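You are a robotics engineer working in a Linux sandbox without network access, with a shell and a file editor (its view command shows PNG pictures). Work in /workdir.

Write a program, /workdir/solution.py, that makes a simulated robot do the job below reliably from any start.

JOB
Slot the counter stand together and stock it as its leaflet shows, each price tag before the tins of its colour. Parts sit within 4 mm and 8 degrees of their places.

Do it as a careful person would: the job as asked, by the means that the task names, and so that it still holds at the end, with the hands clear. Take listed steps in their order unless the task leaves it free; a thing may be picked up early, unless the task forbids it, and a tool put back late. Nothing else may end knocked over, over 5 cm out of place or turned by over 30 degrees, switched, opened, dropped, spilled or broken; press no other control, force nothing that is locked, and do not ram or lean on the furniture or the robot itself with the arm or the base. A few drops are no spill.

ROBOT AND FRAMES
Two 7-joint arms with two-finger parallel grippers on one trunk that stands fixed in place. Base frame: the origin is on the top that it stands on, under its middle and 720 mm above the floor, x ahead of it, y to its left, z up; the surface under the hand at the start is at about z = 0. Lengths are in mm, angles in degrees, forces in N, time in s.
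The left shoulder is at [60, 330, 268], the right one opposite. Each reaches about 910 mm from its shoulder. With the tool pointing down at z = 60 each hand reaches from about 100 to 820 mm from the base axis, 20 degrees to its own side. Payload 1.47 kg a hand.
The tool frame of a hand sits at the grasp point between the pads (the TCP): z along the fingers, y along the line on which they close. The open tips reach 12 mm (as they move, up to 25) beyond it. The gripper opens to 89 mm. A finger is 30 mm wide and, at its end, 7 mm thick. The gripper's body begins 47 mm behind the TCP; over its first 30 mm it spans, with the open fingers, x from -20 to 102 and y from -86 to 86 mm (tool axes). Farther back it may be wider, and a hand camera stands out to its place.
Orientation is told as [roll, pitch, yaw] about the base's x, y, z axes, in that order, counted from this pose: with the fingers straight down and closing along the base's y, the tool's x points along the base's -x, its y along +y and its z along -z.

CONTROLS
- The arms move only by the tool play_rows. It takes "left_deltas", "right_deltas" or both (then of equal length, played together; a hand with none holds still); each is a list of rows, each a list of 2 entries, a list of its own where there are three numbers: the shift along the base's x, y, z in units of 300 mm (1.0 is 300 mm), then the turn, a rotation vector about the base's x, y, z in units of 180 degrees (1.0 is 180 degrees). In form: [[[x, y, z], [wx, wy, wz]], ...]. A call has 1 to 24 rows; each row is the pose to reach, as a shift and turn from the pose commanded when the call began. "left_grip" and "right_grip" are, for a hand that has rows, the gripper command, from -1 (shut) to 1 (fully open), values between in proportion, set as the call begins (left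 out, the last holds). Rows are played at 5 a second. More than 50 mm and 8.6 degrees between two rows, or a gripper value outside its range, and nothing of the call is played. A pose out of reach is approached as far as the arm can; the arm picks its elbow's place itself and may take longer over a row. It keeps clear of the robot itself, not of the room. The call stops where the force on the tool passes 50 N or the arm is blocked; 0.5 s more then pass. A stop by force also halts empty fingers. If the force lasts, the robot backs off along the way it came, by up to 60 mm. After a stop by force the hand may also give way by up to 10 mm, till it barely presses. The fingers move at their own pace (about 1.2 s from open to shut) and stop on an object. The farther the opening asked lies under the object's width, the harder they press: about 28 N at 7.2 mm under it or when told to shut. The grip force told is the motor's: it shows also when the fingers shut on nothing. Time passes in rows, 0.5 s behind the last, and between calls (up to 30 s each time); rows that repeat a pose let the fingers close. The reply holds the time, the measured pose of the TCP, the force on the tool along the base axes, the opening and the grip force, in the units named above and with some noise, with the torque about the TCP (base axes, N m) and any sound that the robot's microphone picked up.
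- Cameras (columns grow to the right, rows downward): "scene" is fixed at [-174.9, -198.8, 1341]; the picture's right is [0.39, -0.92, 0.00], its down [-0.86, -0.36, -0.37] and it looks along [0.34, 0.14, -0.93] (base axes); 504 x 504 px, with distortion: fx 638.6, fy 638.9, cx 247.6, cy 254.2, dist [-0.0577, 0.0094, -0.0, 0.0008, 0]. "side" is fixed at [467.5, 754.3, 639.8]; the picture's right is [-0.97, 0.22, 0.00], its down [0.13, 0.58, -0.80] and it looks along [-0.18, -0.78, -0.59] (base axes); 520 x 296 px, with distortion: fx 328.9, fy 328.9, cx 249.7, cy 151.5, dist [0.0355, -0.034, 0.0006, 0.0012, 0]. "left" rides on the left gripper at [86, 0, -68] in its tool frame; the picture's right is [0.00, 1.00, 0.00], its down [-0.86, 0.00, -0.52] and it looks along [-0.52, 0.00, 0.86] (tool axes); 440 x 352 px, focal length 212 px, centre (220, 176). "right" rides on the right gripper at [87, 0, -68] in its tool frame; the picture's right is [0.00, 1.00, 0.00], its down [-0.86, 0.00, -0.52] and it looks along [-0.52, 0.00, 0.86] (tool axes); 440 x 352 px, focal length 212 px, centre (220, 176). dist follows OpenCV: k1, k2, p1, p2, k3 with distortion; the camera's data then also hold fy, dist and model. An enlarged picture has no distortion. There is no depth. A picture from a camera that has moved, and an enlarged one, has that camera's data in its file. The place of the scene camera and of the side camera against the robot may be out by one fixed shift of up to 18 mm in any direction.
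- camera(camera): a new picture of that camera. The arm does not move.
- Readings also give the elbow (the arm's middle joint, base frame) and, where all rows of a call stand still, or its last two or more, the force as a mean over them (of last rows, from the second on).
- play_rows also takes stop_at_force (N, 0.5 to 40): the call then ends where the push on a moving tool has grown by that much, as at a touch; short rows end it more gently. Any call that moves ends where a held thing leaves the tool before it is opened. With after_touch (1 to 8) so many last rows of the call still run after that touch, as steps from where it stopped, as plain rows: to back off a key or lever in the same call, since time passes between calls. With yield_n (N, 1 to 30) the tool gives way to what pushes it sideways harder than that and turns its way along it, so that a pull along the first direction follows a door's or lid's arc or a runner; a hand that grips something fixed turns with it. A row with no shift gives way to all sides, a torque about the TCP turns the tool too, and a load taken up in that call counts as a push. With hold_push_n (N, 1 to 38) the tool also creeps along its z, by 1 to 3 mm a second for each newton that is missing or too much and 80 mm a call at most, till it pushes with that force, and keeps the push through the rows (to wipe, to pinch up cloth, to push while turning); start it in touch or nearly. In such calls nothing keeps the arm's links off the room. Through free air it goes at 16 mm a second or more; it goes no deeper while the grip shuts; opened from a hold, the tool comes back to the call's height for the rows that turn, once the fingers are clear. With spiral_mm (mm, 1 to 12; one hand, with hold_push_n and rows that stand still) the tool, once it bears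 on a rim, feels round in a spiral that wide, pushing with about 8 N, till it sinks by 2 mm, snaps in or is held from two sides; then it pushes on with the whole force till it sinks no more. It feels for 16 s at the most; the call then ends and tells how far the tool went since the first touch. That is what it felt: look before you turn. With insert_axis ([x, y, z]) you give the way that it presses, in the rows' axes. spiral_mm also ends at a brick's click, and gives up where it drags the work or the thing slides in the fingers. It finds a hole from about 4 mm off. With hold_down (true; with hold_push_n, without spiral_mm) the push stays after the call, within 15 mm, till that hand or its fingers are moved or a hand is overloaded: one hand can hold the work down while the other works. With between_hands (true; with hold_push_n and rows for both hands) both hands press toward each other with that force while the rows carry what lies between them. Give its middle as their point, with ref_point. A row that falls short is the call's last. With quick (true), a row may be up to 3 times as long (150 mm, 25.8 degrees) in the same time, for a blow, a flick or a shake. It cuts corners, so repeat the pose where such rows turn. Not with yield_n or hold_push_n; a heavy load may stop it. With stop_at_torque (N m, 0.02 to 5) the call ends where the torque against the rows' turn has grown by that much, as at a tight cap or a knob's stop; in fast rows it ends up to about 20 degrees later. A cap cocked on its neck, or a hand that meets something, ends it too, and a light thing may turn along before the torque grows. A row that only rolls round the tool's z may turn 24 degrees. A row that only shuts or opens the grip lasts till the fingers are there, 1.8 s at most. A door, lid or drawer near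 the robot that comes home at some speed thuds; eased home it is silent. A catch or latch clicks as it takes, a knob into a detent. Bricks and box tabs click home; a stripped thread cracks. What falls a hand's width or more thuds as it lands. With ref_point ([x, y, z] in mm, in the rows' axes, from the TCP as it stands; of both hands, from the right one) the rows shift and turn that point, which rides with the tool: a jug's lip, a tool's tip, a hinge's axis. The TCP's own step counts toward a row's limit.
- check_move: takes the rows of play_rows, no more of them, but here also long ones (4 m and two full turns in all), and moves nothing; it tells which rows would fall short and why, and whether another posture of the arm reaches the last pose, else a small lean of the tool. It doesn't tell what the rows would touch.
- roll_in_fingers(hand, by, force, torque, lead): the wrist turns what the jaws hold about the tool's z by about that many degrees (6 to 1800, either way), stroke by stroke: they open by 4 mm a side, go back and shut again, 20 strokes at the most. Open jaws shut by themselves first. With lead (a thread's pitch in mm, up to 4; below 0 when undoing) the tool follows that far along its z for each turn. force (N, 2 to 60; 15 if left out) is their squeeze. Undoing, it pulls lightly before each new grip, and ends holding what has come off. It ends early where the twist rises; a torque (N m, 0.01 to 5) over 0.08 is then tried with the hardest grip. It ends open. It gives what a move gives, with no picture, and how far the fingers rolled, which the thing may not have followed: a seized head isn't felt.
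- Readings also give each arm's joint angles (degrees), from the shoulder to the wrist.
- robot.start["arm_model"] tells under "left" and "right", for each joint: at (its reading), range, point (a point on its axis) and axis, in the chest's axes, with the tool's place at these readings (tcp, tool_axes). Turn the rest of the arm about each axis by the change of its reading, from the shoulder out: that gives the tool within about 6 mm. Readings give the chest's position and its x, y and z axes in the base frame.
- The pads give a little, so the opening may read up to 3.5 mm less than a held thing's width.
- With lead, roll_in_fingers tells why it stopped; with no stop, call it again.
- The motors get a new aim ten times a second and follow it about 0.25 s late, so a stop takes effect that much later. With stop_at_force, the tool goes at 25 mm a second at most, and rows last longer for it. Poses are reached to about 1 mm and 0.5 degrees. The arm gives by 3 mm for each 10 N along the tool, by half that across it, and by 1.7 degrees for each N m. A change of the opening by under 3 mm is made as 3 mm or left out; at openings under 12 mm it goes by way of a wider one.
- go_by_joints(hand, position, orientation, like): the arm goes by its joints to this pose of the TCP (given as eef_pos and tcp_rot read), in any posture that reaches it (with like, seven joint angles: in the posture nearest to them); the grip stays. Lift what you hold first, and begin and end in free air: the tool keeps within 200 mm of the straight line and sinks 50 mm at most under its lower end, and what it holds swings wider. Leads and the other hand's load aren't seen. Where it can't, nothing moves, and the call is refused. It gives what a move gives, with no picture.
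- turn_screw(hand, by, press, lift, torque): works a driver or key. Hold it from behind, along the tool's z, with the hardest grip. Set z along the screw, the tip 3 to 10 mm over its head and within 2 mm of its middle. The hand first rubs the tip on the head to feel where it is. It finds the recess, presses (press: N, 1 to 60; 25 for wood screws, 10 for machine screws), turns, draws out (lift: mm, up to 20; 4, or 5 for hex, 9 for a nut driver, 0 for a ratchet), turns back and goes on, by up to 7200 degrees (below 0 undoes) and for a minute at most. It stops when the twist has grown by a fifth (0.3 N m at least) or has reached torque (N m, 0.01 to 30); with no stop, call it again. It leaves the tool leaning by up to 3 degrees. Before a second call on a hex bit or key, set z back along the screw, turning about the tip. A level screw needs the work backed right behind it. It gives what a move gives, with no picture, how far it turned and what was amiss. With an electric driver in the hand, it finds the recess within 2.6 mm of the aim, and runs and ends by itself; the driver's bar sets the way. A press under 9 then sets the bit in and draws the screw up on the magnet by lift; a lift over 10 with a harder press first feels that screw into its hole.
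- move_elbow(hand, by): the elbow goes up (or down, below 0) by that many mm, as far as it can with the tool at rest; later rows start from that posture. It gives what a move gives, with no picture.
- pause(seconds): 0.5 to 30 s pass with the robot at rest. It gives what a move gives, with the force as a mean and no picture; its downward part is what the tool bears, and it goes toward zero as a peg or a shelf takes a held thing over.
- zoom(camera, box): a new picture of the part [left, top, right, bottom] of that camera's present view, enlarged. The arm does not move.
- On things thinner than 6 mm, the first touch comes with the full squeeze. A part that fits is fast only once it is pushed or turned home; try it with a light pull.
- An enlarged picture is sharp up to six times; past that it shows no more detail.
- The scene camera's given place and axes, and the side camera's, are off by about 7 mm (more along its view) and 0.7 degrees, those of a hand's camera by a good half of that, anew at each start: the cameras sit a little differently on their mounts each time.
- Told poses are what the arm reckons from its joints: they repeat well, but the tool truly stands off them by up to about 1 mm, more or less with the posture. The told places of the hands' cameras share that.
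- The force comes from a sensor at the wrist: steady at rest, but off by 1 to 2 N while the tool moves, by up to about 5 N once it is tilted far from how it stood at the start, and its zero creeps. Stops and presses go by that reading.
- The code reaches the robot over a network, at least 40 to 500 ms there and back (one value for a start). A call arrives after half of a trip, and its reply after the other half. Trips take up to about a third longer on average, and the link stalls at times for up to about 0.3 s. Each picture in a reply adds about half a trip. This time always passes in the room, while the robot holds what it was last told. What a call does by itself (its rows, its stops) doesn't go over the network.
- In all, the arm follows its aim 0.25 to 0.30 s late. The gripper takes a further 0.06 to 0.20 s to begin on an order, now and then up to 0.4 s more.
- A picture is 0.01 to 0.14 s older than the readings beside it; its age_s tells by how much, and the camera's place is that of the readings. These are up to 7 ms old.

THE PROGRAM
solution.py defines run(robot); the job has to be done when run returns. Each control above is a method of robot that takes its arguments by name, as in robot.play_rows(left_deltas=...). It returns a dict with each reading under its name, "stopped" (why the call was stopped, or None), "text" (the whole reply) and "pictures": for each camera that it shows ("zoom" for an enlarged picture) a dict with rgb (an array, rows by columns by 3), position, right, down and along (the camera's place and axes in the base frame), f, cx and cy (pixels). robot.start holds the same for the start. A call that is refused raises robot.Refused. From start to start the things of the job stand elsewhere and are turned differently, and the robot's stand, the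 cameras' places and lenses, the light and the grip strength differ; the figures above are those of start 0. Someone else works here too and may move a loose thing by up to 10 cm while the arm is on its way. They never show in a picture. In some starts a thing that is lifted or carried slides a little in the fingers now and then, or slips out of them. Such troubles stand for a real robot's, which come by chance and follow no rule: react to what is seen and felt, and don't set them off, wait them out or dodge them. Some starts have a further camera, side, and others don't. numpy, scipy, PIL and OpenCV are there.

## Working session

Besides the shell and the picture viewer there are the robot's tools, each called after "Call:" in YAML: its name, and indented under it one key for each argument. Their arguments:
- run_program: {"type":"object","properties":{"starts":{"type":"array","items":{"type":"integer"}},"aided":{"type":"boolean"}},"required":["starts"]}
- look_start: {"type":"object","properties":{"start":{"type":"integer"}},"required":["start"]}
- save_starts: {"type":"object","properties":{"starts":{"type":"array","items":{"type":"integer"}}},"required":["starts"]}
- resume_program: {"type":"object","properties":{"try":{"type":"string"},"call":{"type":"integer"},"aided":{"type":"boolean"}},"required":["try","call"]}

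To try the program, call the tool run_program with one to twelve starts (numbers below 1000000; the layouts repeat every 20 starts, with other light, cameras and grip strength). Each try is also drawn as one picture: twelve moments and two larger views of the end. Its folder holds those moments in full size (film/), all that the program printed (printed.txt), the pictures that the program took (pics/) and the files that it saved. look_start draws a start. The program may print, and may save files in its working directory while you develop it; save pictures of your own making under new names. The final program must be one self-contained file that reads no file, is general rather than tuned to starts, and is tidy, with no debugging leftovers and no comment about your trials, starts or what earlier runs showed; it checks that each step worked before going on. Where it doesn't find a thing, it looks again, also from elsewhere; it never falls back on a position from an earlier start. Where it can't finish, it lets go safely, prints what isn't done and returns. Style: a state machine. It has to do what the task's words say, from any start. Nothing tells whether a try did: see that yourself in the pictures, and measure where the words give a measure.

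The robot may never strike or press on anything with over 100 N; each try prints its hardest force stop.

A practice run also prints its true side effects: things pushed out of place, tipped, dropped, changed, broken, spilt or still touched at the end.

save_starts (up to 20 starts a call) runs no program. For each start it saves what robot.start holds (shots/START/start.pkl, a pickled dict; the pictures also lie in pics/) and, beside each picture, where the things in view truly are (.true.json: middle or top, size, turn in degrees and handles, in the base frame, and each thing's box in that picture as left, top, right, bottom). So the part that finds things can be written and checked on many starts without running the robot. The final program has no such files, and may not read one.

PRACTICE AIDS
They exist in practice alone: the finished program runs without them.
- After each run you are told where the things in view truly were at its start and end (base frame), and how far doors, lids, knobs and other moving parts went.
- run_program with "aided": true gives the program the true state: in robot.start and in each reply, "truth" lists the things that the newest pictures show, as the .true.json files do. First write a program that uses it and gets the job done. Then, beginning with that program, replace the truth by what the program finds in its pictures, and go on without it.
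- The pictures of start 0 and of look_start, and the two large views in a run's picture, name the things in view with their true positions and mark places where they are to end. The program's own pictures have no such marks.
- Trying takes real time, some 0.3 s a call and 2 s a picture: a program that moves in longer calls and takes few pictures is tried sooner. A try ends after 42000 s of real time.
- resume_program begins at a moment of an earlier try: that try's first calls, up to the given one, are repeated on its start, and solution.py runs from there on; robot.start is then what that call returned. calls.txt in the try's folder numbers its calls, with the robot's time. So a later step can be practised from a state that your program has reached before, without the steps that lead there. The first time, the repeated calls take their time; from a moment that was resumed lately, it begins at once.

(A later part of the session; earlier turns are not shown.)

```bash
cd /workdir && cat src/80_layout.py
```

```text
# ------------------------------------------------------------------ layout

SLANTS = apply(yaws(np.arange(0, 360, 45)), [(0.7, 0, 1)])[:, 0]  # directions to look down from


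def tilted(circle_part, step, tilts):
    """Turns with each of the tilts about a part's length, at headings over so many degrees."""
    return (yaws(np.arange(0, circle_part, step))[:, None] @ pose_of(turn=np.outer(tilts, X))).reshape(-1, 4, 4)


def levelled(pose):
    """The pose turned the least way, so that one of its axes stands upright."""
    axis = pose[:3, np.abs(pose[2, :3]).argmax()]
    axis = axis * np.sign(axis[2])
    return pose_of(pose[:3, 3], unit(np.cross(axis, Z)) * angle(axis, Z)) @ moved(pose, -pose[:3, 3])


def around(place, reach, height):
    """Points that fill a box on the table round a place."""
    return grid(span(reach, reach), span(reach, reach), (2, height)) + place * [1, 1, 0]


def edge_points(body, most=60):
    return apply(body.pose, body.shape.dots[thinned(len(body.shape.dots), most)])


def resting_play(part):
    """How far a part at rest may well be off from where it was seen, in its own six directions."""
    level = np.sqrt(1 - np.minimum(part.pose[2, :3] ** 2, 1))
    turns = {TIN: (0.5, 0.5, 0), TAG: (3, 1, 3)}.get(part.shape, (1, 0.4, 0.6))
    return np.r_[0.8 + 2.2 * level, turns]


def slid(tool, hold, reach):
    """Poses to which a part may have slid and turned between the pads."""
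    steps = reach * grid(span(1, 0.1), [0], span(0.6, 0.15), [0], span(1, 0.125), [0])
    return tool @ pose_of(steps[:, :3] + 12 * Z, steps[:, 3:]) @ pose_of(-12 * Z) @ hold


def held_play(hold):
    """The same for a part in the fingers, which can slide and turn between the pads."""
    across = np.minimum(np.abs(hold[1, :3]), 1)
    return np.r_[2 + 3 * np.sqrt(1 - across**2), 0.5 + 2.5 * across]


class Layout:
    """The things of the job, and the ways to find them."""

    AREA = np.array([[110, -560], [560, 560]])
    ABSENT, SURE, PLAIN = 0.13, 0.3, 0.55  # the merits of a thing that is gone, found, and beyond doubt
    STATION_PLAY = np.array([0.6, 0.6, 0.6, 0.08, 0.08, 0.08])

    def __init__(self, cell):
        self.cell = cell
        self.foot, self.leaflet = Body("stand foot", FOOT, "grey"), Body("leaflet", LEAFLET, "paper")
        self.rack, self.tray = Body("board rack", RACK, "wood"), Body("tray", TRAY, "grey")
        self.crates, self.carton = Body("crates", CRATES, "blue"), Body("carton", CARTON)
        self.boards = [Body("header board", CROSS["header"], "brown"),
                       Body("side board", SIDE, "red"), Body("side board", SIDE, "red"),
                       Body("middle board", CROSS["middle"], "orange"), Body("front board", CROSS["front"], "cream")]
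        self.tins = [Body(f"{flavour} tin", TIN, flavour) for flavour in FLAVOURS * 2]
        self.tags = [Body(f"{flavour} tag", TAG, flavour) for flavour in FLAVOURS]
        self.parts = self.boards + self.tins + self.tags
        cell.bodies += [self.foot, self.leaflet, self.rack, self.tray, self.crates, self.carton, *self.parts]
        self.overview, self.flavours, self.last_seen = [], None, {}

    def places(self, step, heights=(0,), near=None, reach=0):
        """Places all over the work area, or round one place."""
        low, high = self.AREA if near is None else near[:2] + [[-reach], [reach]]
        return grid(np.arange(low[0], high[0], step), np.arange(low[1], high[1], step), heights)

    def find(self, views, body, places, turns, play, tries=4, sure=SURE):
        """Search for a body; it is left out of the model if it isn't found."""
        body.base = None
        found = search(views, body, self.cell.known(), places, turns, play, tries) > sure
        if not found:
            body.pose = None
        return found

    def wider_looks(self):
        """The wide views of the work area, again and again, each time with one more from elsewhere."""
        yield self.overview
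        for y, side in ((0, 0.5), (-280, 0.3), (280, -0.3), (0, -0.5), (-280, -0.2), (280, 0.2)):
            station = self.cell.look(around(np.array([330, y, 0]), 170, 60), [(-0.3, side, 1)])
            self.overview += self.cell.shoot(station)
            yield self.overview

    def from_two_sides(self, points, towards, grain=0.5):
        """Views of the points from about one of the directions, and from the far side of that."""
        first = self.cell.look(points, towards)
        views = self.cell.shoot(first, points, grain)
        back = 0.6 * unit((points.mean(0) - first.pose[:3, 3]) * [1, 1, 0]) + Z
        return views + self.cell.shoot(self.cell.look(points, apply(yaws([-60, 0, 60]), [back])[:, 0]), points, grain)

    # the foot and the cameras

    def find_anywhere(self, body, headings):
        if not any(self.find(views, body, self.places(10), yaws(headings), np.array([9, 9, 0, 0, 0, 5]), 6, 0.25)
                   for views in self.wider_looks()):
            raise Unseen(f"the {body.name} is not to be seen")

    def take_overview(self):
        for arm in self.cell.arms.values():
            arm.park()
        self.overview = self.cell.shoot(self.cell.station("scene"), grid(*self.AREA.T, [0]))

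    def sight_foot(self, station):
        """Close views of the foot, and where its corners show in the first of them."""
        foot, wide = self.foot, self.cell.shoot(station, around(self.foot.place, 260, 40), 3)
        station.camera.balance(wide[0])
        if not self.find(wide, foot, self.places(7, near=foot.place, reach=100),
                         yaws(heading(foot.pose) + span(6, 6), heading(foot.pose) + 180 + span(6, 6)),
                         np.array([6, 6, 6, 0.6, 0.6, 3]), 6):
            raise Unseen("the stand's foot is lost from sight")
        views = self.cell.shoot(station, foot.corners)
        fit(views, [foot], [foot], {foot: np.array([9, 9, 9, 1, 1, 2])}, (4, 2.5, 1.5, 1))
        corners = views[0].pixels(foot.corners)
        foot.pose = pose_of(foot.place * [1, 1, 0], heading(foot.pose) * Z)
        return views, corners

    def calibrate(self):
        """Look at the foot from several sides, to learn where it is and how each camera sits."""
        cell, foot, sightings = self.cell, self.foot, []
        for arm in cell.arms.values():
            for towards in ((0, 0.7, 1), (-0.55, 0, 1), (0, -0.7, 1))[::SENSE[arm.hand]]:
                station = cell.look(edge_points(foot), [towards], [arm])
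                sightings.append(self.sight_foot(station))
                self.overview += cell.shoot(station)
            arm.park()
        placed = foot.pose
        try:
            sightings.append(self.sight_foot(cell.station("scene")))
        except Unseen:
            self.overview = [view for view in self.overview if view.camera.name in HANDS]
        foot.pose = placed
        views = [view for some, _ in sightings for view in some]
        play = {foot: np.array([20, 20, 0.2, 0.02, 0.02, 5]),
                **{view.camera: np.array([9, 9, 9, 0.8, 0.8, 0.8]) for view in views}}
        starts = [thing.pose for thing in play]

        def misses(state):
            for (thing, scale), start, step in zip(play.items(), starts, state.reshape(-1, 6)):
                thing.pose = start @ pose_of(*(scale * step).reshape(2, 3))
            return np.concatenate([state, *((some[0].pixels(foot.corners) - corners).ravel() / 20
                                            for some, corners in sightings)])

        misses(least_squares(misses, np.zeros(6 * len(play))).x)
        fit(views, [foot], [foot], {**play, **{view.station: self.STATION_PLAY for view in views}})

    # the surroundings

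    def read_leaflet(self):
        """Find the leaflet and read from it the flavours' order, left to right."""
        cell, leaflet = self.cell, self.leaflet
        places = grid(np.arange(380, 620, 7), np.arange(-200, 460, 7), [0])
        poses = (pose_of(places)[:, None] @ yaws(span(16, 8) - 90)).reshape(-1, 4, 4)
        for views in self.wider_looks():
            if read_plan_view(views, leaflet, cell.known(), poses)[1] > 0.3:
                points = apply(leaflet.pose @ SHEET, grid((-100, 210), (0, 200), [1]))
                close = cell.shoot(cell.look(points, [(leaflet.pose @ SHEET)[:3, 2] + Z]), points, 1.2)
                steps = grid(span(24, 3), span(24, 3), [0], [0], [0], span(12, 4))
                near = leaflet.pose @ pose_of(steps[:, :3], steps[:, 3:])
                self.flavours, score = read_plan_view(close, leaflet, cell.known(), near)
                if score > 0.5:
                    climb(close + views, leaflet, cell.known(), np.array([8, 14, 0, 0, 0, 7]))
                    return
            leaflet.pose = None
        raise Unseen("the leaflet is not to be read")

    def find_crates(self):
        """Place the crates where the views turn blue across their edges."""
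        poses = pose_of(grid(np.arange(320, 560, 5), np.arange(-520, -40, 5), [0]), -90 * Z)
        inward, scores = 10 * CRATES.ways[:, [1, 0, 2]], 0
        for view in self.overview:
            blue = cv2.morphologyEx(np.float32(view.likeness("blue") > 0.3), cv2.MORPH_CLOSE, np.ones((15, 15)))
            clear = (1 - blue) * open_pixels(view, self.crates, self.cell.known(), 0)
            scores += (view.read(blue, apply(poses, CRATES.dots + inward))
                       * view.read(clear, apply(poses, CRATES.dots - inward))).mean(-1)
        if scores.max() > 0.3:
            self.crates.pose = self.carton.pose = poses[scores > 0.9 * scores.max()].mean(0)

    def find_surroundings(self):
        self.read_leaflet()
        self.find_crates()
        self.find_anywhere(self.rack, np.arange(-180, 0, 7.5))
        self.cell.keep_out = [HEAD, LOW_ZONE]

    # loose parts

    def ways_to_rest(self, part, near, reach):
        """How a part may rest, the likeliest first: places, turns, play, and a bonus to its merit."""
        def anywhere(step, heights):
            return self.places(step, heights, near, reach)

        half = part.shape.high
        if part in self.last_seen:
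            last = self.last_seen[part]
            yield last[:3, 3] + grid(span(9, 3), span(9, 3), span(4, 4)), [moved(last, -last[:3, 3])], 3 * ANY_WAY, 0.02
        if part.shape is TIN:
            yield anywhere(6, [half[2] + 2]), yaws([-90]), (5, 5, 2, 0.5, 0.5, 0), 0.08
            yield anywhere(7, [half[1] + 2]), tilted(180, 12, [90]), (5, 2, 5, 2, 7, 0), 0
        elif part.shape is TAG:
            rail = grid(span(100, 3), [RAIL_Y], [RAIL_TOP + TAG_BRIDGE - half[2]])
            yield apply(self.tray.pose, rail), yaws([heading(self.tray.pose)]), (3, 2, 1, 1, 0.3, 1), 0.1
            yield anywhere(5, [half[2] + 2]), tilted(180, 15, [0]), (4, 4, 2, 1, 0.3, 8), 0.04
            yield anywhere(5, [half[1] + 2]), tilted(180, 15, [90]), (4, 2, 4, 1, 8, 0.3), 0.04
            yield anywhere(5, [half[2]]), tilted(180, 15, (-60, -30, 30, 60)), (4, 4, 4, 15, 6, 10), 0
        else:
            rows = apply(self.rack.pose, grid(span(120, 6), span(100, 3), [RACK_TOP + half[2]]))
            ways = heading(self.rack.pose) + np.array([0, 180] if part.shape is SIDE else [0])
            yield rows, yaws(*(way + span(4, 2) for way in ways)), (5, 2.5, 0.5, 0.3, 0.2, 1), 0.1
            yield anywhere(10, [half[1] + 4]), tilted(360, 8, (-90, 90)), (8, 5, 8, 4, 5, 3), 0

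    def find_part(self, views, part, near=None, reach=0):
        """Search for a part round a place, or all over the work area."""
        best, part.base = (self.SURE + 0.05, None), None
        for places, turns, play, bonus in self.ways_to_rest(part, near, reach):
            merit = search(views, part, self.cell.known(), places, np.array(turns), np.array(play)) + bonus
            best = max(best, (merit, part.pose), key=lambda result: result[0])
            if bonus >= 0.08 and merit > self.PLAIN:
                break
        part.pose = best[1]
        return part.pose is not None

    def find_boards(self):
        views = self.from_two_sides(apply(self.rack.pose, grid((-130, 130), (-100, 100), (8, 130))),
                                    [(-0.15, 0.45, 1), (-0.15, -0.45, 1)])
        for board in self.boards:
            self.find_part(views, board)
        climb(views, self.rack, self.cell.known(), np.array([9, 9, 0, 0, 0, 2]))
        self.reconcile(views, [self.rack, *self.boards])

    def find_goods(self):
        for views in self.wider_looks():
            found = [tin.place for tin in self.tins if self.find_part(views, tin)]
            if len(found) > 2:
                break
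        else:
            raise Unseen("the tins are not to be seen")
        middle = np.mean(found, 0) * [1, 1, 0] - 30 * X
        views = self.from_two_sides(middle + grid((-130, 110), (-140, 170), (12, 60)), [(0, 0.4, 1), (0, -0.4, 1)])
        views += [view for view in self.overview if view.camera.name == "scene"]
        for tin in self.tins:
            if tin.pose is None or not self.confirm(views, tin, np.array([3, 3, 2, 0.3, 0.3, 0])):
                self.find_part(views, tin, middle, 230)
        self.find_tray(views, middle)
        self.reconcile(views, [self.tray, *self.tins])
        for tag in self.tags:
            self.find_part(views, tag, self.tray.place, 230)

    def find_tray(self, views, near):
        """Its rail hardly shows, so the tins tell which way it faces: they stand towards its back."""
        tray, play = self.tray, np.array([8, 8, 0, 0, 0, 4])
        if not self.find(views, tray, self.places(8, near=near, reach=80), yaws(np.arange(-180, 0, 6)), play, 4, 0.2):
            raise Unseen("the tray is not to be seen")
        if sum(apply(inv(tray.pose), tin.place)[1] for tin in self.tins if tin.pose is not None) < 0:
            tray.pose = tray.pose @ pose_of(turn=180 * Z)
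            climb(views, tray, self.cell.known(), play / 2)

    def reconcile(self, views, bodies):
        """Fit the bodies and the places of the cameras together, so that the views agree."""
        bodies = [body for body in bodies if body.pose is not None]
        fit(views, bodies, self.cell.known(), {**{view.station: 2 * self.STATION_PLAY for view in views},
                                               **{body: resting_play(body) for body in bodies}}, (3, 2, 1.5, 1))

    def lose(self, part):
        """Take a part out of the model, and remember where to look for it."""
        self.last_seen[part] = part.pose
        part.base = None
        part.pose = None

    def confirm(self, views, part, play):
        """Fit a part to the views; it counts as lost if they don't show it about where it should be."""
        start = part.pose
        if climb(views, part, self.cell.known(), play) > self.SURE:
            return True
        part.pose = start
        self.lose(part)
        return False

    def audit(self, views):
        """Lose each loose part that the views should show but don't; True if all are there."""
        bodies, loose = self.cell.known(), self.cell.obstacles()
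        missing = [part for part in self.parts
                   if part in loose and part.base is None and share_in_sight(views, part, bodies) > 0.2
                   and evidence(views, part, bodies, part.pose[None], 2).prod() < self.ABSENT**2]
        for part in missing:
            self.lose(part)
        return not missing

    def follow(self, views, body):
        """Search round its place for a thing that holds parts, in case it has been moved."""
        bodies = self.cell.known()
        merit, start = climb(views, body, bodies, np.array([3, 3, 0, 0, 0, 1])), body.pose
        if search(views, body, bodies, self.places(6, near=body.place, reach=115),
                  yaws(heading(start) + span(40, 5)), np.array([5, 5, 0, 0, 0, 3])) < max(merit + 0.08, 0.25):
            body.pose = start

    def seek(self, part):
        """Look for a lost part where it was last seen, and then all over the work area."""
        holder = self.rack if part in self.boards else self.tray
        near = self.last_seen.get(part, holder.pose)[:3, 3]
        views = self.from_two_sides(around(near, 150, 70), [(-0.3, 0.4, 1), (-0.3, -0.4, 1)])
        self.audit(views)
        for body in (self.foot, self.rack, self.tray):
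            if share_in_sight(views, body, self.cell.known()) > 0.4:
                self.follow(views, body)
        for lost in sorted(self.last_seen, key=self.parts.index):
            if lost.own_pose is None and norm(self.last_seen[lost][:2, 3] - near[:2]) < 200:
                self.find_part(views, lost, near, 220)
        if part.own_pose is None:
            self.take_overview()
            if not any(self.find_part(views, part) for views in self.wider_looks()):
                raise Unseen(f"the {part.name} is not to be seen")

    def study_tag(self, tag):
        """Look closely at a tag's ends, to learn just how it lies and which of its edges is the open one."""
        cell, views = self.cell, []
        points = apply(tag.pose, 1.3 * TAG.corners)
        for end in (-1, 1):
            face = apply(tag.pose, grid([end * (TAG_HALF[0] + 1)], (-4, 4), span(12, 6)))
            views += cell.shoot(cell.look(face, [0.7 * end * tag.pose[:3, 0] + Z]), points)
        results, stations = [], {view.station: self.STATION_PLAY for view in views}
        for level, turn in itertools.product((False, True), (0, 180)):
            tag.pose = max(results, key=lambda result: result[0], default=(0, tag.pose))[1] @ pose_of(turn=turn * X)
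            if level:
                tag.pose = levelled(tag.pose)
            turns = 0.3 + 4 * np.abs(tag.pose[2, :3]) if level else (8, 4, 4)
            climb(views, tag, cell.known(), np.r_[4, 4, 5, turns])
            fit(views, [tag], cell.known(), {tag: np.r_[3, 3, 3, turns], **stations})
            merit = evidence(views, tag, cell.known(), tag.pose[None], 0.3).mean()
            results.append((merit + 0.03 * tag.pose[2, 2] + 0.04 * level, tag.pose))
        tag.pose = max(results, key=lambda result: result[0])[1]
        return self.confirm(views, tag, 0.3 * ANY_WAY)

    def squared(self, part):
        """The part's pose without the slight tilt that its measurement may have."""
        level = levelled(part.pose)
        return level if apart(level, part.pose)[1] < 4.5 else part.pose

    def on_rail(self, tag):
        pose = inv(self.tray.pose) @ tag.pose
        return abs(pose[1, 3] - RAIL_Y) < 4 and pose[2, 3] > 21 and pose[2, 2] > 0.97

    def update(self, name):
        """Find what is lost, and make sure of the next part if it is a tag that lies about."""
        for part in 2 * self.parts:
            if part.own_pose is None:
                self.seek(part)
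        for tag in self.tags:
            if tag.name == name and not self.on_rail(tag) and not self.study_tag(tag):
                raise Unseen(f"the {name} is not where it was")

    # the stand

    def built(self):
        return [self.foot] + [part for part in self.parts if part.base is self.foot]

    def stand_shows(self, views):
        """Fit the stand to the views; True if they show it about where it should be."""
        foot, bodies = self.foot, self.cell.known()
        fit(views, self.built(), bodies, {foot: np.array([3, 3, 0.5, 0, 0, 0.6])}, (4, 2.5, 1.5))
        shown = [body for body in self.built() if share_in_sight(views, body, bodies) > 0.1]
        return bool(shown) and np.median([merit_of(views, body, bodies) for body in shown]) > self.SURE

    def follow_foot(self, views):
        """Make sure where the stand is; it may have been moved."""
        foot = self.foot
        foot.pose = start = pose_of(foot.place * [1, 1, 0], heading(foot.pose) * Z)
        if not self.stand_shows(views):
            self.follow(views, foot)
            if not self.stand_shows(views):
                foot.pose = start
                raise Unseen("the stand is not where it was")

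    def gauge(self, views, part, play, poses=()):
        """Measure a part against the stand, in the frame of the first view; returns the part's merit."""
        foot, bodies = self.foot, self.cell.known()
        frames = {foot: np.array([3, 3, 1, 0.1, 0.1, 0.6]),
                  **{view.station: 3 * self.STATION_PLAY for view in views if view.station is not views[0].station}}
        fit(views, self.built(), bodies, frames, (4, 2.5, 1.5))
        results = [(climb(views, part, bodies, play), part.pose)]
        if len(poses):
            scan(views, part, bodies, poses, 1.5)
            results.append((climb(views, part, bodies, play / 2) - 0.01, part.pose))
        part.pose = max(results, key=lambda result: result[0])[1]
        fit(views, [*self.built(), part], bodies, {**frames, part: play / 2}, (1.5, 1, 0.7))
        return merit_of(views, part, bodies)
```

```bash
cd /workdir && cat src/90_job.py; cat dev/hook.py dev/replay.py dev/ed.py dev/lg.sh dev/full.sh dev/pv.py; nproc; ls runs
```

```text
# ----------------------------------------------------------- state machine

class State(Enum):
    """Each state is the name of its method in Job."""
    DRAW_IN = "draw_in"
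    CALIBRATE = "calibrate"
    CHART = "chart"
    CHOOSE = "choose"
    REACH = "reach"
    GRASP = "grasp"
    SLIDE = "slide"
    CARRY = "carry"
    AIM = "aim"
    LOWER = "lower"
    RELEASE = "release"
    CHECK = "check"
    INSPECT = "inspect"
    RECOVER = "recover"
    GIVE_UP = "give_up"
    DONE = None


class Job:
    """The state machine. Each state does one step, checks it, and returns the next state."""

    SEAT_SHIFT, SEAT_TURN, SIDE_LEAN = 3.2, 6.5, 1.5  # how well a part has to sit
    MOST_TRIES, MOST_SETBACKS = 12, 40

    def __init__(self, robot):
        self.cell = Cell(robot)
        self.layout = Layout(self.cell)
        self.planner = Planner(self.cell, self.layout)
        self.seats, self.move = [], None
        self.source = self.spot = None  # where the part was taken from, and where the tool is to work next
        self.resume, self.setbacks, self.misses = State.DRAW_IN, 0, 0

    def run(self):
        state = State.DRAW_IN
        while state is not State.DONE:
            try:
                state = getattr(self, state.value)()
            except Setback as setback:
                print(f"Setback: {setback}.")
                self.setbacks += 1
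                state = State.RECOVER if self.setbacks < self.MOST_SETBACKS else State.GIVE_UP

    # getting to know the place

    def draw_in(self):
        for arm in self.cell.arms.values():
            arm.draw_in()
        self.resume = State.CALIBRATE
        return self.resume

    def calibrate(self):
        self.layout.take_overview()
        self.layout.find_anywhere(self.layout.foot, np.arange(0, 360, 7.5))
        self.layout.calibrate()
        self.resume = State.CHART
        return self.resume

    def chart(self):
        self.layout.find_surroundings()
        self.layout.find_boards()
        self.layout.find_goods()
        self.cell.keep_out = [HEAD]
        self.seats = seats_for(self.layout.flavours)
        self.resume = State.CHOOSE
        return self.resume

    # one part

    def choose(self):
        seat = next((seat for seat in self.seats if seat.part is None), None)
        if seat is None:
            return State.INSPECT
        seat.tries += 1
        if seat.tries > self.MOST_TRIES:
            return State.GIVE_UP
        self.layout.update(seat.name)
        self.move, self.misses = self.planner.next_move(seat), 0
        return State.REACH

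    def hover(self, pose, grip):
        """Bring the hand over the place where it holds the part in that pose."""
        arm, part, tool = self.move.arm, self.move.part, pose @ grip
        self.spot = tool
        height = clear_height(part.shape, pose, [body for body in self.cell.obstacles() if body is not part])
        arm.travel(*posture(arm.hand, moved(tool, np.outer((height, height / 2, 0), way_up(tool)))))

    def second_look(self, pose, towards):
        """A station of the other hand's camera, or else of the scene's, to see the part at about that pose."""
        arm = self.move.arm
        busy = posture(arm.hand, moved(pose @ self.move.grip, np.outer((0, 70, 140), Z)))
        try:
            return self.cell.look(edge_points(self.move.part), towards, [arm.other],
                                  np.vstack([arm.joints, busy[~np.isnan(busy[:, 0])]]))
        except Unseen:
            return self.cell.station("scene")

    def confirm(self):
        """Measure the loose part under the hand; False if it isn't there."""
        cell, part = self.cell, self.move.part
        views = cell.shoot(cell.station(self.move.arm.hand), part.corners, 1)
        if share_in_sight(views, part, cell.known()) < 0.15:
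            views += cell.shoot(self.second_look(part.pose, SLANTS), part.corners, 1)
        return self.layout.confirm(views, part, resting_play(part))

    def reach(self):
        move, planned = self.move, self.move.part.pose
        move.arm.set_gap(move.width + move.play)
        self.hover(planned, move.grip)
        if not self.layout.audit(self.cell.shoot(self.cell.station(move.arm.hand))):
            return State.CHOOSE
        return State.GRASP if self.confirm() and apart(planned, move.part.pose)[0] < 6 else State.CHOOSE

    def grasp(self):
        move, arm, part = self.move, self.move.arm, self.move.part
        self.source = self.layout.squared(part)
        tool = self.source @ move.grip
        arm.glide(moved(tool, 45 * way_up(tool)), 15)
        arm.feel_to(tool, 4)
        arm.set_gap(0)
        if not -3.5 < arm.gap - move.width < 2.5:
            self.layout.lose(part)
            raise Setback(f"the fingers missed the {part.name}")
        arm.load, arm.hold = part, inv(move.grip)
        if move.slides:
            return State.SLIDE
        arm.feel_to(moved(arm.tool, 30 * Z), force=15)
        arm.glide(moved(tool, clear_height(part.shape, self.source, self.cell.obstacles()) * Z), 15)
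        return State.CARRY

    def check_hold(self):
        arm = self.move.arm
        if arm.gap < self.move.width - 4:
            self.layout.lose(arm.load)
            arm.load = None
            raise Setback(f"the {self.move.part.name} slipped out of the fingers")

    def slide(self):
        self.move.arm.feel_to(moved(self.move.arm.tool, 2 * Z), force=15)
        self.move.arm.feel_to(moved(self.move.arm.tool, self.move.goal[:3, 3] - self.source[:3, 3]), force=10)
        return State.LOWER

    def carry(self):
        self.check_hold()
        self.hover(self.move.goal, inv(self.move.arm.hold))
        self.check_hold()
        return State.AIM if self.move.seat else State.LOWER

    def watch(self):
        """Views of the seat and the part, from the working hand and from the other one."""
        move, arm, cell = self.move, self.move.arm, self.cell
        corners = apply(move.goal, move.part.shape.corners)
        points = np.vstack([corners, corners + (move.seat.lead + 10) * Z, move.goal[:3, 3] + grid(*[(-40, 40)] * 3)])
        return (cell.shoot(cell.station(arm.hand), points, 1)
                + cell.shoot(self.second_look(move.goal, move.seat.watched_from(self.layout.foot)), points, 1))

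    def aim(self):
        """Come down to just over the seat, and measure how the part hangs against it."""
        move, arm, part, foot = self.move, self.move.arm, self.move.part, self.layout.foot
        in_foot, before = inv(foot.pose) @ move.goal, foot.pose
        self.layout.follow_foot(self.cell.shoot(self.cell.station(arm.hand)))
        move.goal = foot.pose @ in_foot
        if apart(before, foot.pose)[0] > 8:
            return State.CARRY
        arm.feel_to(moved(move.goal @ inv(arm.hold), (move.seat.lead + 10) * Z))
        merit = self.layout.gauge(self.watch(), part, held_play(arm.hold),
                                  slid(arm.tool, arm.hold, 16 * (1 + self.misses)))
        move.goal = foot.pose @ in_foot
        self.check_hold()
        if merit < self.layout.SURE:
            self.misses += 1
            raise Setback(f"the {part.name} is not seen in the fingers")
        arm.hold = inv(arm.tool) @ part.pose
        return State.LOWER

    def lower(self):
        """Let the part down until it bears, and tell by the depth whether it is home."""
        move, arm = self.move, self.move.arm
        tool = move.goal @ inv(arm.hold)
        if move.slides:
            tool = moved(arm.tool, -2 * Z)
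        else:
            over = moved(tool, (move.seat.lead + 4 if move.seat else 8) * Z)
            arm.feel_to(over)
            arm.settle(over)
        weight = arm.force[2]
        for force in move.seat.pushes if move.seat else [4]:
            touched = arm.glide(moved(tool, -(4 + 0.4 * force) * Z), 2, stop_at_force=force)
            self.check_hold()
            short = arm.tool[2, 3] - tool[2, 3]
            if not move.seat or not 0.5 < short < move.seat.lead - 5:
                break
        if not touched or short > (2.5 if move.seat else 8):
            self.misses += 1
            raise Setback(f"the {move.part.name} did not go home")
        arm.glide(moved(arm.tool, 0.3 * max(arm.force[2] - weight - 1.5, 0) * Z))
        return State.RELEASE

    def release(self):
        move, arm = self.move, self.move.arm
        arm.load = None
        arm.set_gap(move.width + move.play)
        arm.glide(moved(arm.tool, 45 * way_up(arm.tool)), 8)
        return State.CHECK

    def check(self):
        move, arm, part = self.move, self.move.arm, self.move.part
        if move.seat is None:
            self.confirm()
        elif self.layout.gauge(self.watch(), part, resting_play(part)) < self.layout.SURE:
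            self.layout.lose(part)
        elif self.sits(part, move.seat):
            move.seat.part = part
            part.rest_on(self.layout.foot)
        self.spot = None
        arm.rise()
        return State.CHOOSE

    def sits(self, part, seat):
        pose = inv(self.layout.foot.pose @ seat.pose) @ part.pose
        turn = max(angle(pose[:3, 2], Z), 0 if part.shape is TIN else angle(np.abs(pose[:3, 0]), X))
        return norm(pose[:3, 3]) < self.SEAT_SHIFT and turn < (
            self.SIDE_LEAN if part.shape is SIDE and part.base is None else self.SEAT_TURN)

    # the end, and trouble

    def inspect(self):
        """Look the whole stand over once more; what is out of its seat is done again."""
        layout = self.layout
        front = -layout.foot.pose[:3, 1]
        views = layout.from_two_sides(np.vstack([edge_points(part, 10) for part in layout.parts]), [0.7 * front + Z])
        for seat in self.seats:
            if layout.gauge(views, seat.part, resting_play(seat.part)) < layout.SURE or not self.sits(seat.part, seat):
                layout.lose(seat.part)
                seat.part = None
        if not all(seat.part for seat in self.seats):
            return State.CHOOSE
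        for arm in self.cell.arms.values():
            arm.park()
        print("The stand is built and stocked.")
        return State.DONE

    def recover(self):
        """Get the hands clear, then go on with the part in hand or from the last sure state."""
        arm = self.move.arm if self.move else None
        if arm and arm.load:
            self.check_hold()
        elif arm:
            arm.set_gap(max(self.move.width, arm.gap - 2) + self.move.play)
            arm.sore_spots += [] if self.spot is None else [self.spot]
            self.spot = None
        for each in self.cell.arms.values():
            each.rise()
        if arm and arm.load:
            return State.CARRY if self.misses < 5 else State.GIVE_UP
        return self.resume

    def give_up(self):
        """Put back what is held, clear the hands and tell what is left to do."""
        arm = self.move.arm if self.move else None
        if arm and arm.load:
            with suppress(Setback):
                self.hover(self.source, inv(arm.hold))
            with suppress(Setback):
                arm.glide(moved(arm.tool, -arm.load.corners[:, 2].min() * Z), 3, stop_at_force=4)
            with suppress(Setback):
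                self.release()
        for each in self.cell.arms.values():
            with suppress(Setback):
                each.rise()
                each.park()
        left = [seat.name for seat in self.seats if seat.part is None] if self.seats else ["the whole stand"]
        print("Not done:", ", ".join(left) or "the last look over the stand")
        return State.DONE


def run(robot):
    Job(robot).run()

# ---- development hook
import pickle as _pk, time as _tm, traceback as _tb
_LOG=[]
def note(*a):
    _LOG.append(' '.join(np.array2string(np.asarray(x),precision=1,suppress_small=True,max_line_width=300) if isinstance(x,np.ndarray) else (f'{x:.2f}' if isinstance(x,float) else str(x)) for x in a))
    if _ECHO: print(_LOG[-1])
_ECHO=False
def support(views, body, bodies):
    """What shares of the body's edges and of its skin the views bear out, and what share they see."""
    edges = np.concatenate([view.match(body, bodies, 0.8)[2] for view in views])
    skin = apply(body.pose, body.shape.skin)
    colour = np.concatenate([view.read(view.likeness(body.colour), skin[view.sees(skin, bodies, body)])
                             for view in views])
    return edges.sum() / max(len(edges), 1), colour.sum() / max(len(colour), 1), len(edges) / len(body.shape.dots)


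def _six(p): return np.r_[p[:3,3],Rotation.from_matrix(p[:3,:3]).as_euler('xyz',degrees=True)]
def _pack(r):
    r=dict(r); r['pictures']={k:{**p,'rgb':cv2.imencode('.png',np.asarray(p['rgb']))[1]} for k,p in (r.get('pictures') or {}).items()}; return r
class _Rec:
    def __init__(s,robot): s._r=robot; s.start=robot.start; s.Refused=robot.Refused; s.calls=[('start',{},_pack(robot.start))]
    def __getattr__(s,name):
        def f(**kw):
            try: r=getattr(s._r,name)(**kw)
            except s.Refused as e: s.calls.append((name,kw,str(e))); note('#',len(s.calls)-1,name,'REFUSED',e); raise
            s.calls.append((name,kw,_pack(r)))
            h=kw.get('hand') or ('left' if 'left_deltas' in kw else 'right' if 'right_deltas' in kw else None)
            if h and name!='check_move':
                j=np.array(r[h+'_joint angles'])
                note('#',len(s.calls)-1,name[:4],h[0],'t',r['time_s'],np.array(r[h+'_eef_pos']),np.array(r[h+'_tcp_rot']),'F',np.array(r[h+'_ft_force']),'gap',r[h+'_finger_gap'],j.round().astype(int),('OFF %d'%np.abs(j-kw['like']).max() if 'like' in kw and np.abs(j-kw['like']).max()>4 else ''),(r['stopped'] or '')[:60],*[l for l in r['text'].split('\n') if 'sound' in l or 'heard' in l])
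            return r
        return f
_search=search
def search(views,body,*a,**k):
    t=_tm.process_time(); m=_search(views,body,*a,**k); note('search',body.name,len(views),'merit',float(m),_six(body.pose),np.array(support(views,body,[*{*a[0],body}]))*100,'cpu',_tm.process_time()-t); return m
_rpv=read_plan_view
def read_plan_view(v,l,*a):
    r=_rpv(v,l,*a); note('plan view',r[0],float(r[1]),_six(l.pose)); return r
_CELL=[]; _STATES=[]
_ci=Cell.__init__
def _init(s,robot): _ci(s,robot); _CELL.append(s)
Cell.__init__=_init
def snap(label):
    c=_CELL[-1]; _STATES.append((label,len(getattr(c.robot,'calls',[])),{n:(k.pose,k.cast) for n,k in c.cameras.items()},[(b.name,None if b.own_pose is None else b.pose,b.base is not None) for b in c.bodies]))
def _wrap_state(name):
    f=getattr(Job,name)
    def g(s):
        snap(name); m=s.move; note('==',len(_STATES)-1,name,'t',s.cell.readings['time_s'],m.part.name if m and name not in('choose','inspect') else '')
        try: r=f(s)
        except Setback as e: note('!! SETBACK',e); raise
        m=s.move
        if name=='choose' and r is State.REACH: note('MOVE',m.part.name,m.arm.hand,'cost',int(m.cost),_six(m.part.pose),'->',m.seat.name if m.seat else _six(m.goal),'grip',_six(m.grip@DOWN))
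        if name=='aim': note('hold err',_six(m.grip@m.arm.hold))
        if name=='lower': note('depth',float((m.part.pose-m.goal)[2,3]))
        return r
    setattr(Job,name,g)
for _s in State:
    if _s.value: _wrap_state(_s.value)
_sits=Job.sits
def _sits2(s,part,seat): r=_sits(s,part,seat); note('sits',part.name,r,_six(inv(s.layout.foot.pose@seat.pose)@part.pose)); return r
Job.sits=_sits2
_climb=climb
def climb(views,body,bodies,*a):
    import sys
    p=body.pose; m=_climb(views,body,bodies,*a); who=sys._getframe(1).f_code.co_name
    if who!='search': note(' ',who,body.name,float(m),_six(inv(p)@body.pose),(np.array(support(views,body,bodies))*100).astype(int))
    return m
_run=run
def run(robot):
    rec=_Rec(robot)
    try: _run(rec)
    except Exception: note(_tb.format_exc()); print(_tb.format_exc()[-700:])
    finally:
        snap('end'); _pk.dump(_STATES,open('states.pkl','wb'))
        open('log.txt','w').write('\n'.join(_LOG)+'\n'); _pk.dump(rec.calls,open('calls.pkl','wb'))
# usage: replay.py runs/dir [extra.py ...]; replays the recorded replies through the current source
exec(open('/workdir/dev/lib.py').read())
def unpack(r):
    r=dict(r); r['pictures']={k:{**p,'rgb':cv2.imdecode(p['rgb'],-1)} for k,p in r['pictures'].items()}; return r
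class End(BaseException): pass
class Fake:
    class Refused(Exception): pass
    def __init__(s,d,stop=None): s.calls=pickle.load(open(d+'/calls.pkl','rb'))[:stop]; s.start=unpack(s.calls[0][2]); s.i=0
    def __getattr__(s,name):
        def f(**kw):
            s.i+=1
            if s.i>=len(s.calls): raise End('end of record')
            n,k,r=s.calls[s.i]
            if n!=name: raise End(f'call {s.i}: {name} but recorded {n}')
            if isinstance(r,str): raise s.Refused(r)
            return unpack(r)
        return f
def note(*a): pass
def _six(p): return np.r_[p[:3,3],Rotation.from_matrix(p[:3,:3]).as_euler('xyz',degrees=True)]
six=_six
def restore(d,state=-1):
    """cell and layout as at a saved state, and all views of the run by call number"""
    f=Fake(d); cell=Cell(f); lay=Layout(cell); label,n,cams,bodies=pickle.load(open(d+'/states.pkl','rb'))[state]; V={}; st=None
    for k,(p,c) in cams.items(): cell.cameras[k].pose,cell.cameras[k].cast=p,c
    at=dict(cell.readings)
    for i,(name,kw,r) in enumerate(f.calls):
        if isinstance(r,str): continue
        cell.readings.update(r)
        if i<n: at=dict(cell.readings)
        if name!='zoom': st=None; continue
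        if st is None or st.camera.name!=kw['camera']: st=cell.station(kw['camera'])
        V[i]=View(st,unpack(r)['pictures']['zoom'])
    cell.readings=at; cell.keep_out=[HEAD]
    for b,(name,p,based) in zip(cell.bodies,bodies):
        b.pose=p
        if based: b.rest_on(lay.foot)
    return cell,lay,V
_search=search
def search(views,body,*a,**k):
    t=time.process_time(); m=_search(views,body,*a,**k); print('search',body.name,len(views),'merit %.2f'%m,six(body.pose).round(1),(np.array(support(views,body,[*{*a[0],body}]))*100).round(),'cpu %.1f'%(time.process_time()-t)); return m
def overview(V): return [V[k] for k in sorted(V)[:4]]+[v for v in V.values() if v.camera.name!='scene' and abs(v.focal-v.camera.whole.focal)<2]
def set_truth(lay,k):
    T=truth(k); used=set()
    for b in lay.parts:
        w=b.name.split()
        t=[t for t in T if w[0] in t['name'] and t['name'].endswith(w[1]) and id(t) not in used][0]; used.add(id(t))
        b.pose=tpose(t,np.mean(t['foot_top_z'])); b.t=t
import sys
def sub(f,a,b,n=1):
    p='/workdir/src/'+f if '/' not in f else f; s=open(p).read()
    assert s.count(a)>=1,(f,a[:60])
    assert n==0 or s.count(a)==n,(f,a[:60],s.count(a))
    open(p,'w').write(s.replace(a,b))
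def between(f,a,b,new):
    p='/workdir/src/'+f if '/' not in f else f; s=open(p).read(); assert s.count(a)==1,(f,a,s.count(a)); i=s.index(a); j=s.index(b,i+len(a)) if b else len(s)
    open(p,'w').write(s[:i]+new+s[j:])
#!/bin/bash
# lg.sh dir [from state] [to state] [width]: notes without the plain moves
awk "/^== ${2:-0} /,/^== ${3:-99999} /" $1/log.txt | grep -v '^# [0-9]* \(go_b\|play\).*\] *\(OFF [0-9]*\)\? *$' | grep -v '^== [0-9]* \(grasp\|carry\|lower\|release\|check\|recover\|reach\|aim\|slide\)' | sed 's/stopped in row.*the for.*/STOP/; s/\[ */[/g; s/ *\]/]/g; s/\. / /g; s/\.\]/]/g; s/ board//g; s/strawberry/str/g; s/vanilla/van/g; s/pandan/pan/g; s/ cpu.*//; s/-0 /0 /g' | tr -s ' ' | cut -c1-${4:-130}
#!/bin/bash
awk "/^== ${2:-0} /,/^== ${3:-99999} /" $1/log.txt | sed 's/stopped in row.*the for.*/STOP/; s/\[ */[/g; s/ *\]/]/g; s/\. / /g; s/\.\]/]/g; s/ board//g; s/strawberry/str/g; s/vanilla/van/g; s/pandan/pan/g; s/ cpu.*//; s/-0 /0 /g' | tr -s ' ' | cut -c1-${4:-140}
# pv.py dir state out call[:names] ... : overlays of views with the model at that state
exec(open('/workdir/dev/replay.py').read())
cell,lay,V=restore(sys.argv[1],int(sys.argv[2])); ims=[]
if len(sys.argv)==3: print({k:(v.camera.name[0],int(v.focal)) for k,v in V.items()})
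for a in sys.argv[3:]:
    k,*n=a.split(':'); v=V[int(k)]; sh=[b for b in cell.known() if n and any(x in b.name for x in n)]
    ims.append(overlay(v,sh,cell.known(),520))
if ims: stack(ims,min(3,len(ims)) if len(ims)!=4 else 2,'/workdir/my/m.png')
2
002_start0
003_start0
004_start0
005_start0
006_start0
007_start8
008_start11
008_start28
009_start31
010_start31
010_start34
011_start30
011_start31
011_start34
012_start0
013_start20
013_start23
014_start0
014_start23
```

```bash
cd /workdir && cat dev/t2.py dev/lib.py; grep -n "sits\|depth" runs/014_start0/log.txt | cut -c1-110
```

```text
exec(open('/workdir/dev/lib.py').read())
def mk(q):
    blocks = [box((-q['px'], q['px']), (-q['py'], q['py']), (q['pz0'], q['pz1'])), box((-q['sx'], q['sx']), (q['sy0'], q['sy1']), (q['top'], q['sz']))]
    for x in (-q['gx'], q['gx']):
        for side in (-1, 1):
            blocks += [box((x + side * q['gi'], x + side * q['go']), (-q['gl'], q['gl']), (q['top'], q['gz'])),
                       box((x - q['ew'], x + q['ew']), (side * q['e0'], side * q['e1']), (q['top'], q['ez']))]
    lines = [line for block in blocks for line in block.lines()]
    rings = []
    for x in (-q['rx'], 0, q['rx']):
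        for y, floor in ((-q['ry0'], q['top']), (q['ry1'], q['sz'])):
            rings.append(Drum(q['ro'], floor, floor + q['rh'], x, y))
            lines += [circle(x, y, floor + q['rh'], q['ro']), circle(x, y, floor + q['rh'], q['ri']), circle(x, y, floor, q['ro'])]
    return Shape(blocks + rings, lines,3.97)
Q=dict(px=124.6,py=87.6,pz0=.4,pz1=9.6,sx=91,sy0=7,sy1=60,top=10,sz=45,gx=105,gi=4.9,go=6.9,gl=80.8,gz=24,ew=6.9,e0=82.8,e1=85.8,ez=24,rx=62,ry0=33,ry1=33,ro=26,ri=24,rh=8)
FIX={'gx','top'}
groups=[]
for k in 'ABCD':
    vs=[]; st=None
    for n in ('all','fl','fr','bl','br'):
        p,T=pickle.load(open(f'runs/003_start0/{k}_{n}.pkl','rb'))
        st=st or Station(Camera('x',p),told_pose(p)); vs.append(View(st,p))
    t=[t for t in pickle.load(open('runs/003_start0/A_all.pkl','rb'))[1] if t['name']=='stand foot'][0]
    foot=Body('foot',mk(Q),'grey',tpose(t,0)); climb(vs[:1],foot,[foot],np.array([6,6,4,.7,.7,1.5]),7)
    groups.append((vs[1:],foot)); print([round(float(v.pixel_size(foot.place)),2) for v in vs])
def refine(mk,Q,FIX,groups,rounds=5,reach=(1.5,1.2,1,.7,.7,.5)):
    names=[n for n in Q if n not in FIX]
    from scipy.spatial import cKDTree
    for it in range(rounds):
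        S=mk(Q); D=[]
        for n in names:
            for e in (1e-3,-1e-3):
                S2=mk({**Q,n:Q[n]+e})
                if len(S2.dots)==len(S.dots): D.append((S2.dots-S.dots)/e); break
        D=np.stack(D,1); tree=cKDTree(S.dots); H=np.eye(len(names))*3; g=np.zeros(len(names)); rs=[]
        for vs,b in groups:
            b.shape=S; oth=getattr(b,'others',[]); fit(vs,[b],[b]+oth,{b:10*ANY_WAY},(reach[it],)*2)
            A=[];r=[]
            for v in vs:
                d,pl,ok=v.match(b,[b]+oth,reach[it]); d,pl=d[ok],pl[ok]; N=pl@v.eye[:3,:3].T; P=apply(b.pose,d); m=((P-v.eye[:3,3])*N).sum(-1)
                w=1/(1+(m/(.6*reach[it]))**2)
                A.append(np.hstack([np.einsum('nkj,nj->nk',D[tree.query(d)[1]],N@b.pose[:3,:3]),leverage(b.pose,P,N)])*w[:,None]); r.append(m*w); rs.append(m)
            A=np.vstack(A); r=np.concatenate(r); B=A[:,-6:]; A=A[:,:-6]; A=A-B@np.linalg.lstsq(B,A,rcond=None)[0]
            H+=A.T@A; g-=A.T@r
        for n,d in zip(names,np.linalg.solve(H,g)): Q[n]=round(Q[n]+float(d),3)
        print(round(np.median(np.abs(np.concatenate(rs))),3),len(np.concatenate(rs)))
    print({k:round(v,1) for k,v in Q.items()})
if __name__=='__main__':
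    refine(mk,Q,FIX,groups,6)
    for vs,b in groups: print(six(b.pose))
    stack([overlay(groups[i][0][j],[groups[i][1]],[groups[i][1]],800,.55) for i,j in ((0,0),(1,1),(2,2),(3,3))],2,'my/m.png')
import glob,pickle,sys,time,os
sys.path.insert(0,'/workdir/dev')
from rect import stack
for f in sorted(glob.glob('/workdir/src/*.py')): exec(compile(open(f).read(),f,'exec'))
np.set_printoptions(suppress=True,precision=2,linewidth=170)
def six(p): return np.r_[p[:3,3],turn_of(p)]
def overlay(view,shown,bodies,w=800,gamma=.7,crop=None):
    im=(255*(np.clip(view.rgb,0,255)/255)**gamma).astype(np.uint8); o=np.zeros(2)
    if crop is not None:
        px=view.pixels(crop); lo=np.clip(px.min(0)-10,0,view.size-20).astype(int); hi=np.clip(px.max(0)+10,lo+20,view.size).astype(int); im=im[lo[1]:hi[1],lo[0]:hi[0]]; o=lo
    s=w/max(im.shape[:2]); im=cv2.resize(im,None,fx=s,fy=s,interpolation=cv2.INTER_CUBIC if s>1 else cv2.INTER_AREA)
    for b in shown:
        d,_,ok=view.match(b,bodies,0.8)
        for p,k in zip((view.pixels(apply(b.pose,d))-o+.5)*s-.5,ok): cv2.circle(im,tuple(int(v) for v in np.rint(p*8)),6,(0,255,0) if k else (255,0,255),-1,cv2.LINE_AA,3)
    return im
def tpose(t,z=None): return pose_of([*t['centre'][:2],t['centre'][2] if z is None else z],[0,0,t['yaw']])
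import json
def support(views, body, bodies):
    """What shares of the body's edges and of its skin the views bear out, and what share they see."""
    edges = np.concatenate([view.match(body, bodies, 0.8)[2] for view in views])
    skin = apply(body.pose, body.shape.skin)
    colour = np.concatenate([view.read(view.likeness(body.colour), skin[view.sees(skin, bodies, body)])
                             for view in views])
    return edges.sum() / max(len(edges), 1), colour.sum() / max(len(colour), 1), len(edges) / len(body.shape.dots)


def truth(k):
    T={}
    for f in sorted(glob.glob(f'/workdir/shots/{k%20}/pics/*.true.json')):
        j=json.load(open(f)); j=j if isinstance(j,list) else j.get('things',j)
        for t in j: T[(t['name'],tuple(t['centre']))]=t
    return list(T.values())
100:depth -1.82
106:sits side board True [-0.2 -0.2 -1.8  0.3 -0.4 -0. ]
124:depth -0.59
199:depth -1.08
205:sits side board True [ 0.3  0.1 -1.4  0.3  0.2 -0. ]
237:depth -1.45
243:sits header board True [ 0.3 -0.  -2.5 -0.2 -0.1 -0. ]
281:depth -0.44
287:sits middle board True [-0.2 -0.3 -0.3 -0.1 -0.1  0.1]
317:depth -1.42
327:sits front board True [-0.4 -0.4 -0.4  0.4 -0.2 -0.1]
357:depth -0.81
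363:sits strawberry tag True [-0.9 -0.1 -0.6  1.2  0.2 -0.1]
390:depth -0.65
396:sits pandan tag True [ 0.   0.  -0.8  0.5 -0.3  0.2]
420:depth -2.63
462:depth -1.24
468:sits vanilla tag True [ 0.5  0.6 -1.   1.6  0.2  0.2]
510:depth -1.23
516:sits strawberry tin True [ 0.2 -0.7 -0.9 -0.3 -0.2 -0.2]
566:depth -3.00
572:sits pandan tin False [-0.3  1.  -3.1 -0.3  0.  -0.1]
598:depth -2.81
604:sits pandan tin True [-0.2  0.8 -2.9 -0.5  0.1 -0.1]
636:depth -1.68
642:sits vanilla tin True [-0.5 -0.4 -1.2  0.6 -0.2  0.3]
677:depth 0.01
683:sits strawberry tin True [ -0.3  -0.7   0.2  -0.4  -0.3 -18. ]
711:depth 0.58
717:sits pandan tin True [ 0.  -0.   0.4 -0.3 -0.2 -0.1]
757:depth 0.61
763:sits vanilla tin True [ 0.4 -0.9  0.8  0.1 -0.2  0. ]
771:sits side board True [-0.2 -0.4 -1.4  0.7 -0.1  0.1]
773:sits side board True [-0.1 -0.2 -1.4  0.4  0.3 -0.3]
775:sits header board True [ 0.4 -0.2 -2.7 -0.  -0.3 -0.1]
777:sits middle board True [ 0.1  0.2 -0.5 -0.  -0.1 -0. ]
779:sits front board True [ 0.1 -0.1 -0.8 -0.1 -0.1  0.1]
781:sits strawberry tag True [-0.8 -0.1 -0.9 -0.   0.   0.1]
783:sits pandan tag True [ 0.   0.1 -1.1 -0.   0.1  0.2]
785:sits vanilla tag True [ 0.9  0.1 -1.  -0.1  0.1  0.1]
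787:sits strawberry tin True [ 0.2 -0.4 -1.3  0.1 -0.3 -0.2]
789:sits pandan tin True [-0.3 -1.7 -1.1 -0.  -0.2 -0.1]
791:sits vanilla tin True [-0.4 -0.  -0.9  0.3 -0.3  0.3]
793:sits strawberry tin True [ -0.2  -0.7   0.4   0.1  -0.3 -18. ]
795:sits pandan tin True [ 0.   0.   0.6  0.1 -0.1 -0.1]
797:sits vanilla tin True [ 0.5 -0.4  0.6  0.3 -0.2  0. ]
```

```bash
cd /workdir && sed -e "s/pz0=.4,pz1=9.6/pz0=1,pz1=11.4/; s/top=10,/top=12,/; s/ro=26,ri=24/ro=26.7,ri=25.3/; s/FIX={'gx','top'}/FIX={'gx','sz'}/" dev/t2.py > dev/t2b.py && time python3 dev/t2b.py; sed -e "s/ro=26,ri=24/ro=26.7,ri=25.3/; s/FIX={'gx','top'}/FIX={'gx','sz'}/" dev/t2.py > dev/t2c.py && python3 dev/t2c.py; python3 dev/t2b.py >/dev/null
```

```text
[0.78, 0.2, 0.2, 0.18, 0.18]
[0.76, 0.22, 0.22, 0.2, 0.2]
[0.77, 0.18, 0.25, 0.18, 0.26]
[0.76, 0.19, 0.19, 0.22, 0.23]
0.315 1468
0.215 1432
0.14 1416
0.082 1399
0.072 1395
0.06 1338
{'px': 124.8, 'py': 87.8, 'pz0': 0.7, 'pz1': 10.5, 'sx': 91.8, 'sy0': 6.7, 'sy1': 60.6, 'top': 11.5, 'sz': 45, 'gx': 105, 'gi': 5.0, 'go': 6.7, 'gl': 81.0, 'gz': 25.4, 'ew': 6.9, 'e0': 83.0, 'e1': 85.9, 'ez': 25.4, 'rx': 61.7, 'ry0': 32.8, 'ry1': 32.7, 'ro': 26.7, 'ri': 25.3, 'rh': 8.2}
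[324.    -0.56  -7.65   0.52  -0.14 -88.03]
[326.4   -1.08  -4.56   0.35   0.06 -88.04]
[316.73   8.88  -5.51   0.11   0.6  -87.97]
[307.51  -0.15  -5.39  -0.5    0.14 -87.92]
[0.77, 0.2, 0.2, 0.18, 0.18]
[0.76, 0.22, 0.22, 0.2, 0.2]
[0.76, 0.18, 0.24, 0.18, 0.25]
[0.76, 0.19, 0.19, 0.22, 0.23]
0.181 1465
0.116 1451
0.098 1441
0.08 1374
0.071 1368
0.064 1320
{'px': 124.9, 'py': 87.9, 'pz0': 0.5, 'pz1': 9.7, 'sx': 91.8, 'sy0': 6.6, 'sy1': 60.6, 'top': 11.0, 'sz': 45, 'gx': 105, 'gi': 5.0, 'go': 6.8, 'gl': 81.0, 'gz': 24.9, 'ew': 6.9, 'e0': 83.0, 'e1': 85.9, 'ez': 24.8, 'rx': 61.5, 'ry0': 32.6, 'ry1': 32.6, 'ro': 26.9, 'ri': 25.5, 'rh': 8.1}
[324.04  -0.6   -7.12   0.55  -0.11 -88.03]
[326.3   -1.09  -4.39   0.08   0.24 -88.07]
[316.72   8.9   -5.02   0.14   0.61 -87.97]
[307.47  -0.15  -4.85  -0.5    0.15 -87.92]
real	0m5.704s
user	0m7.436s
sys	0m0.293s
```

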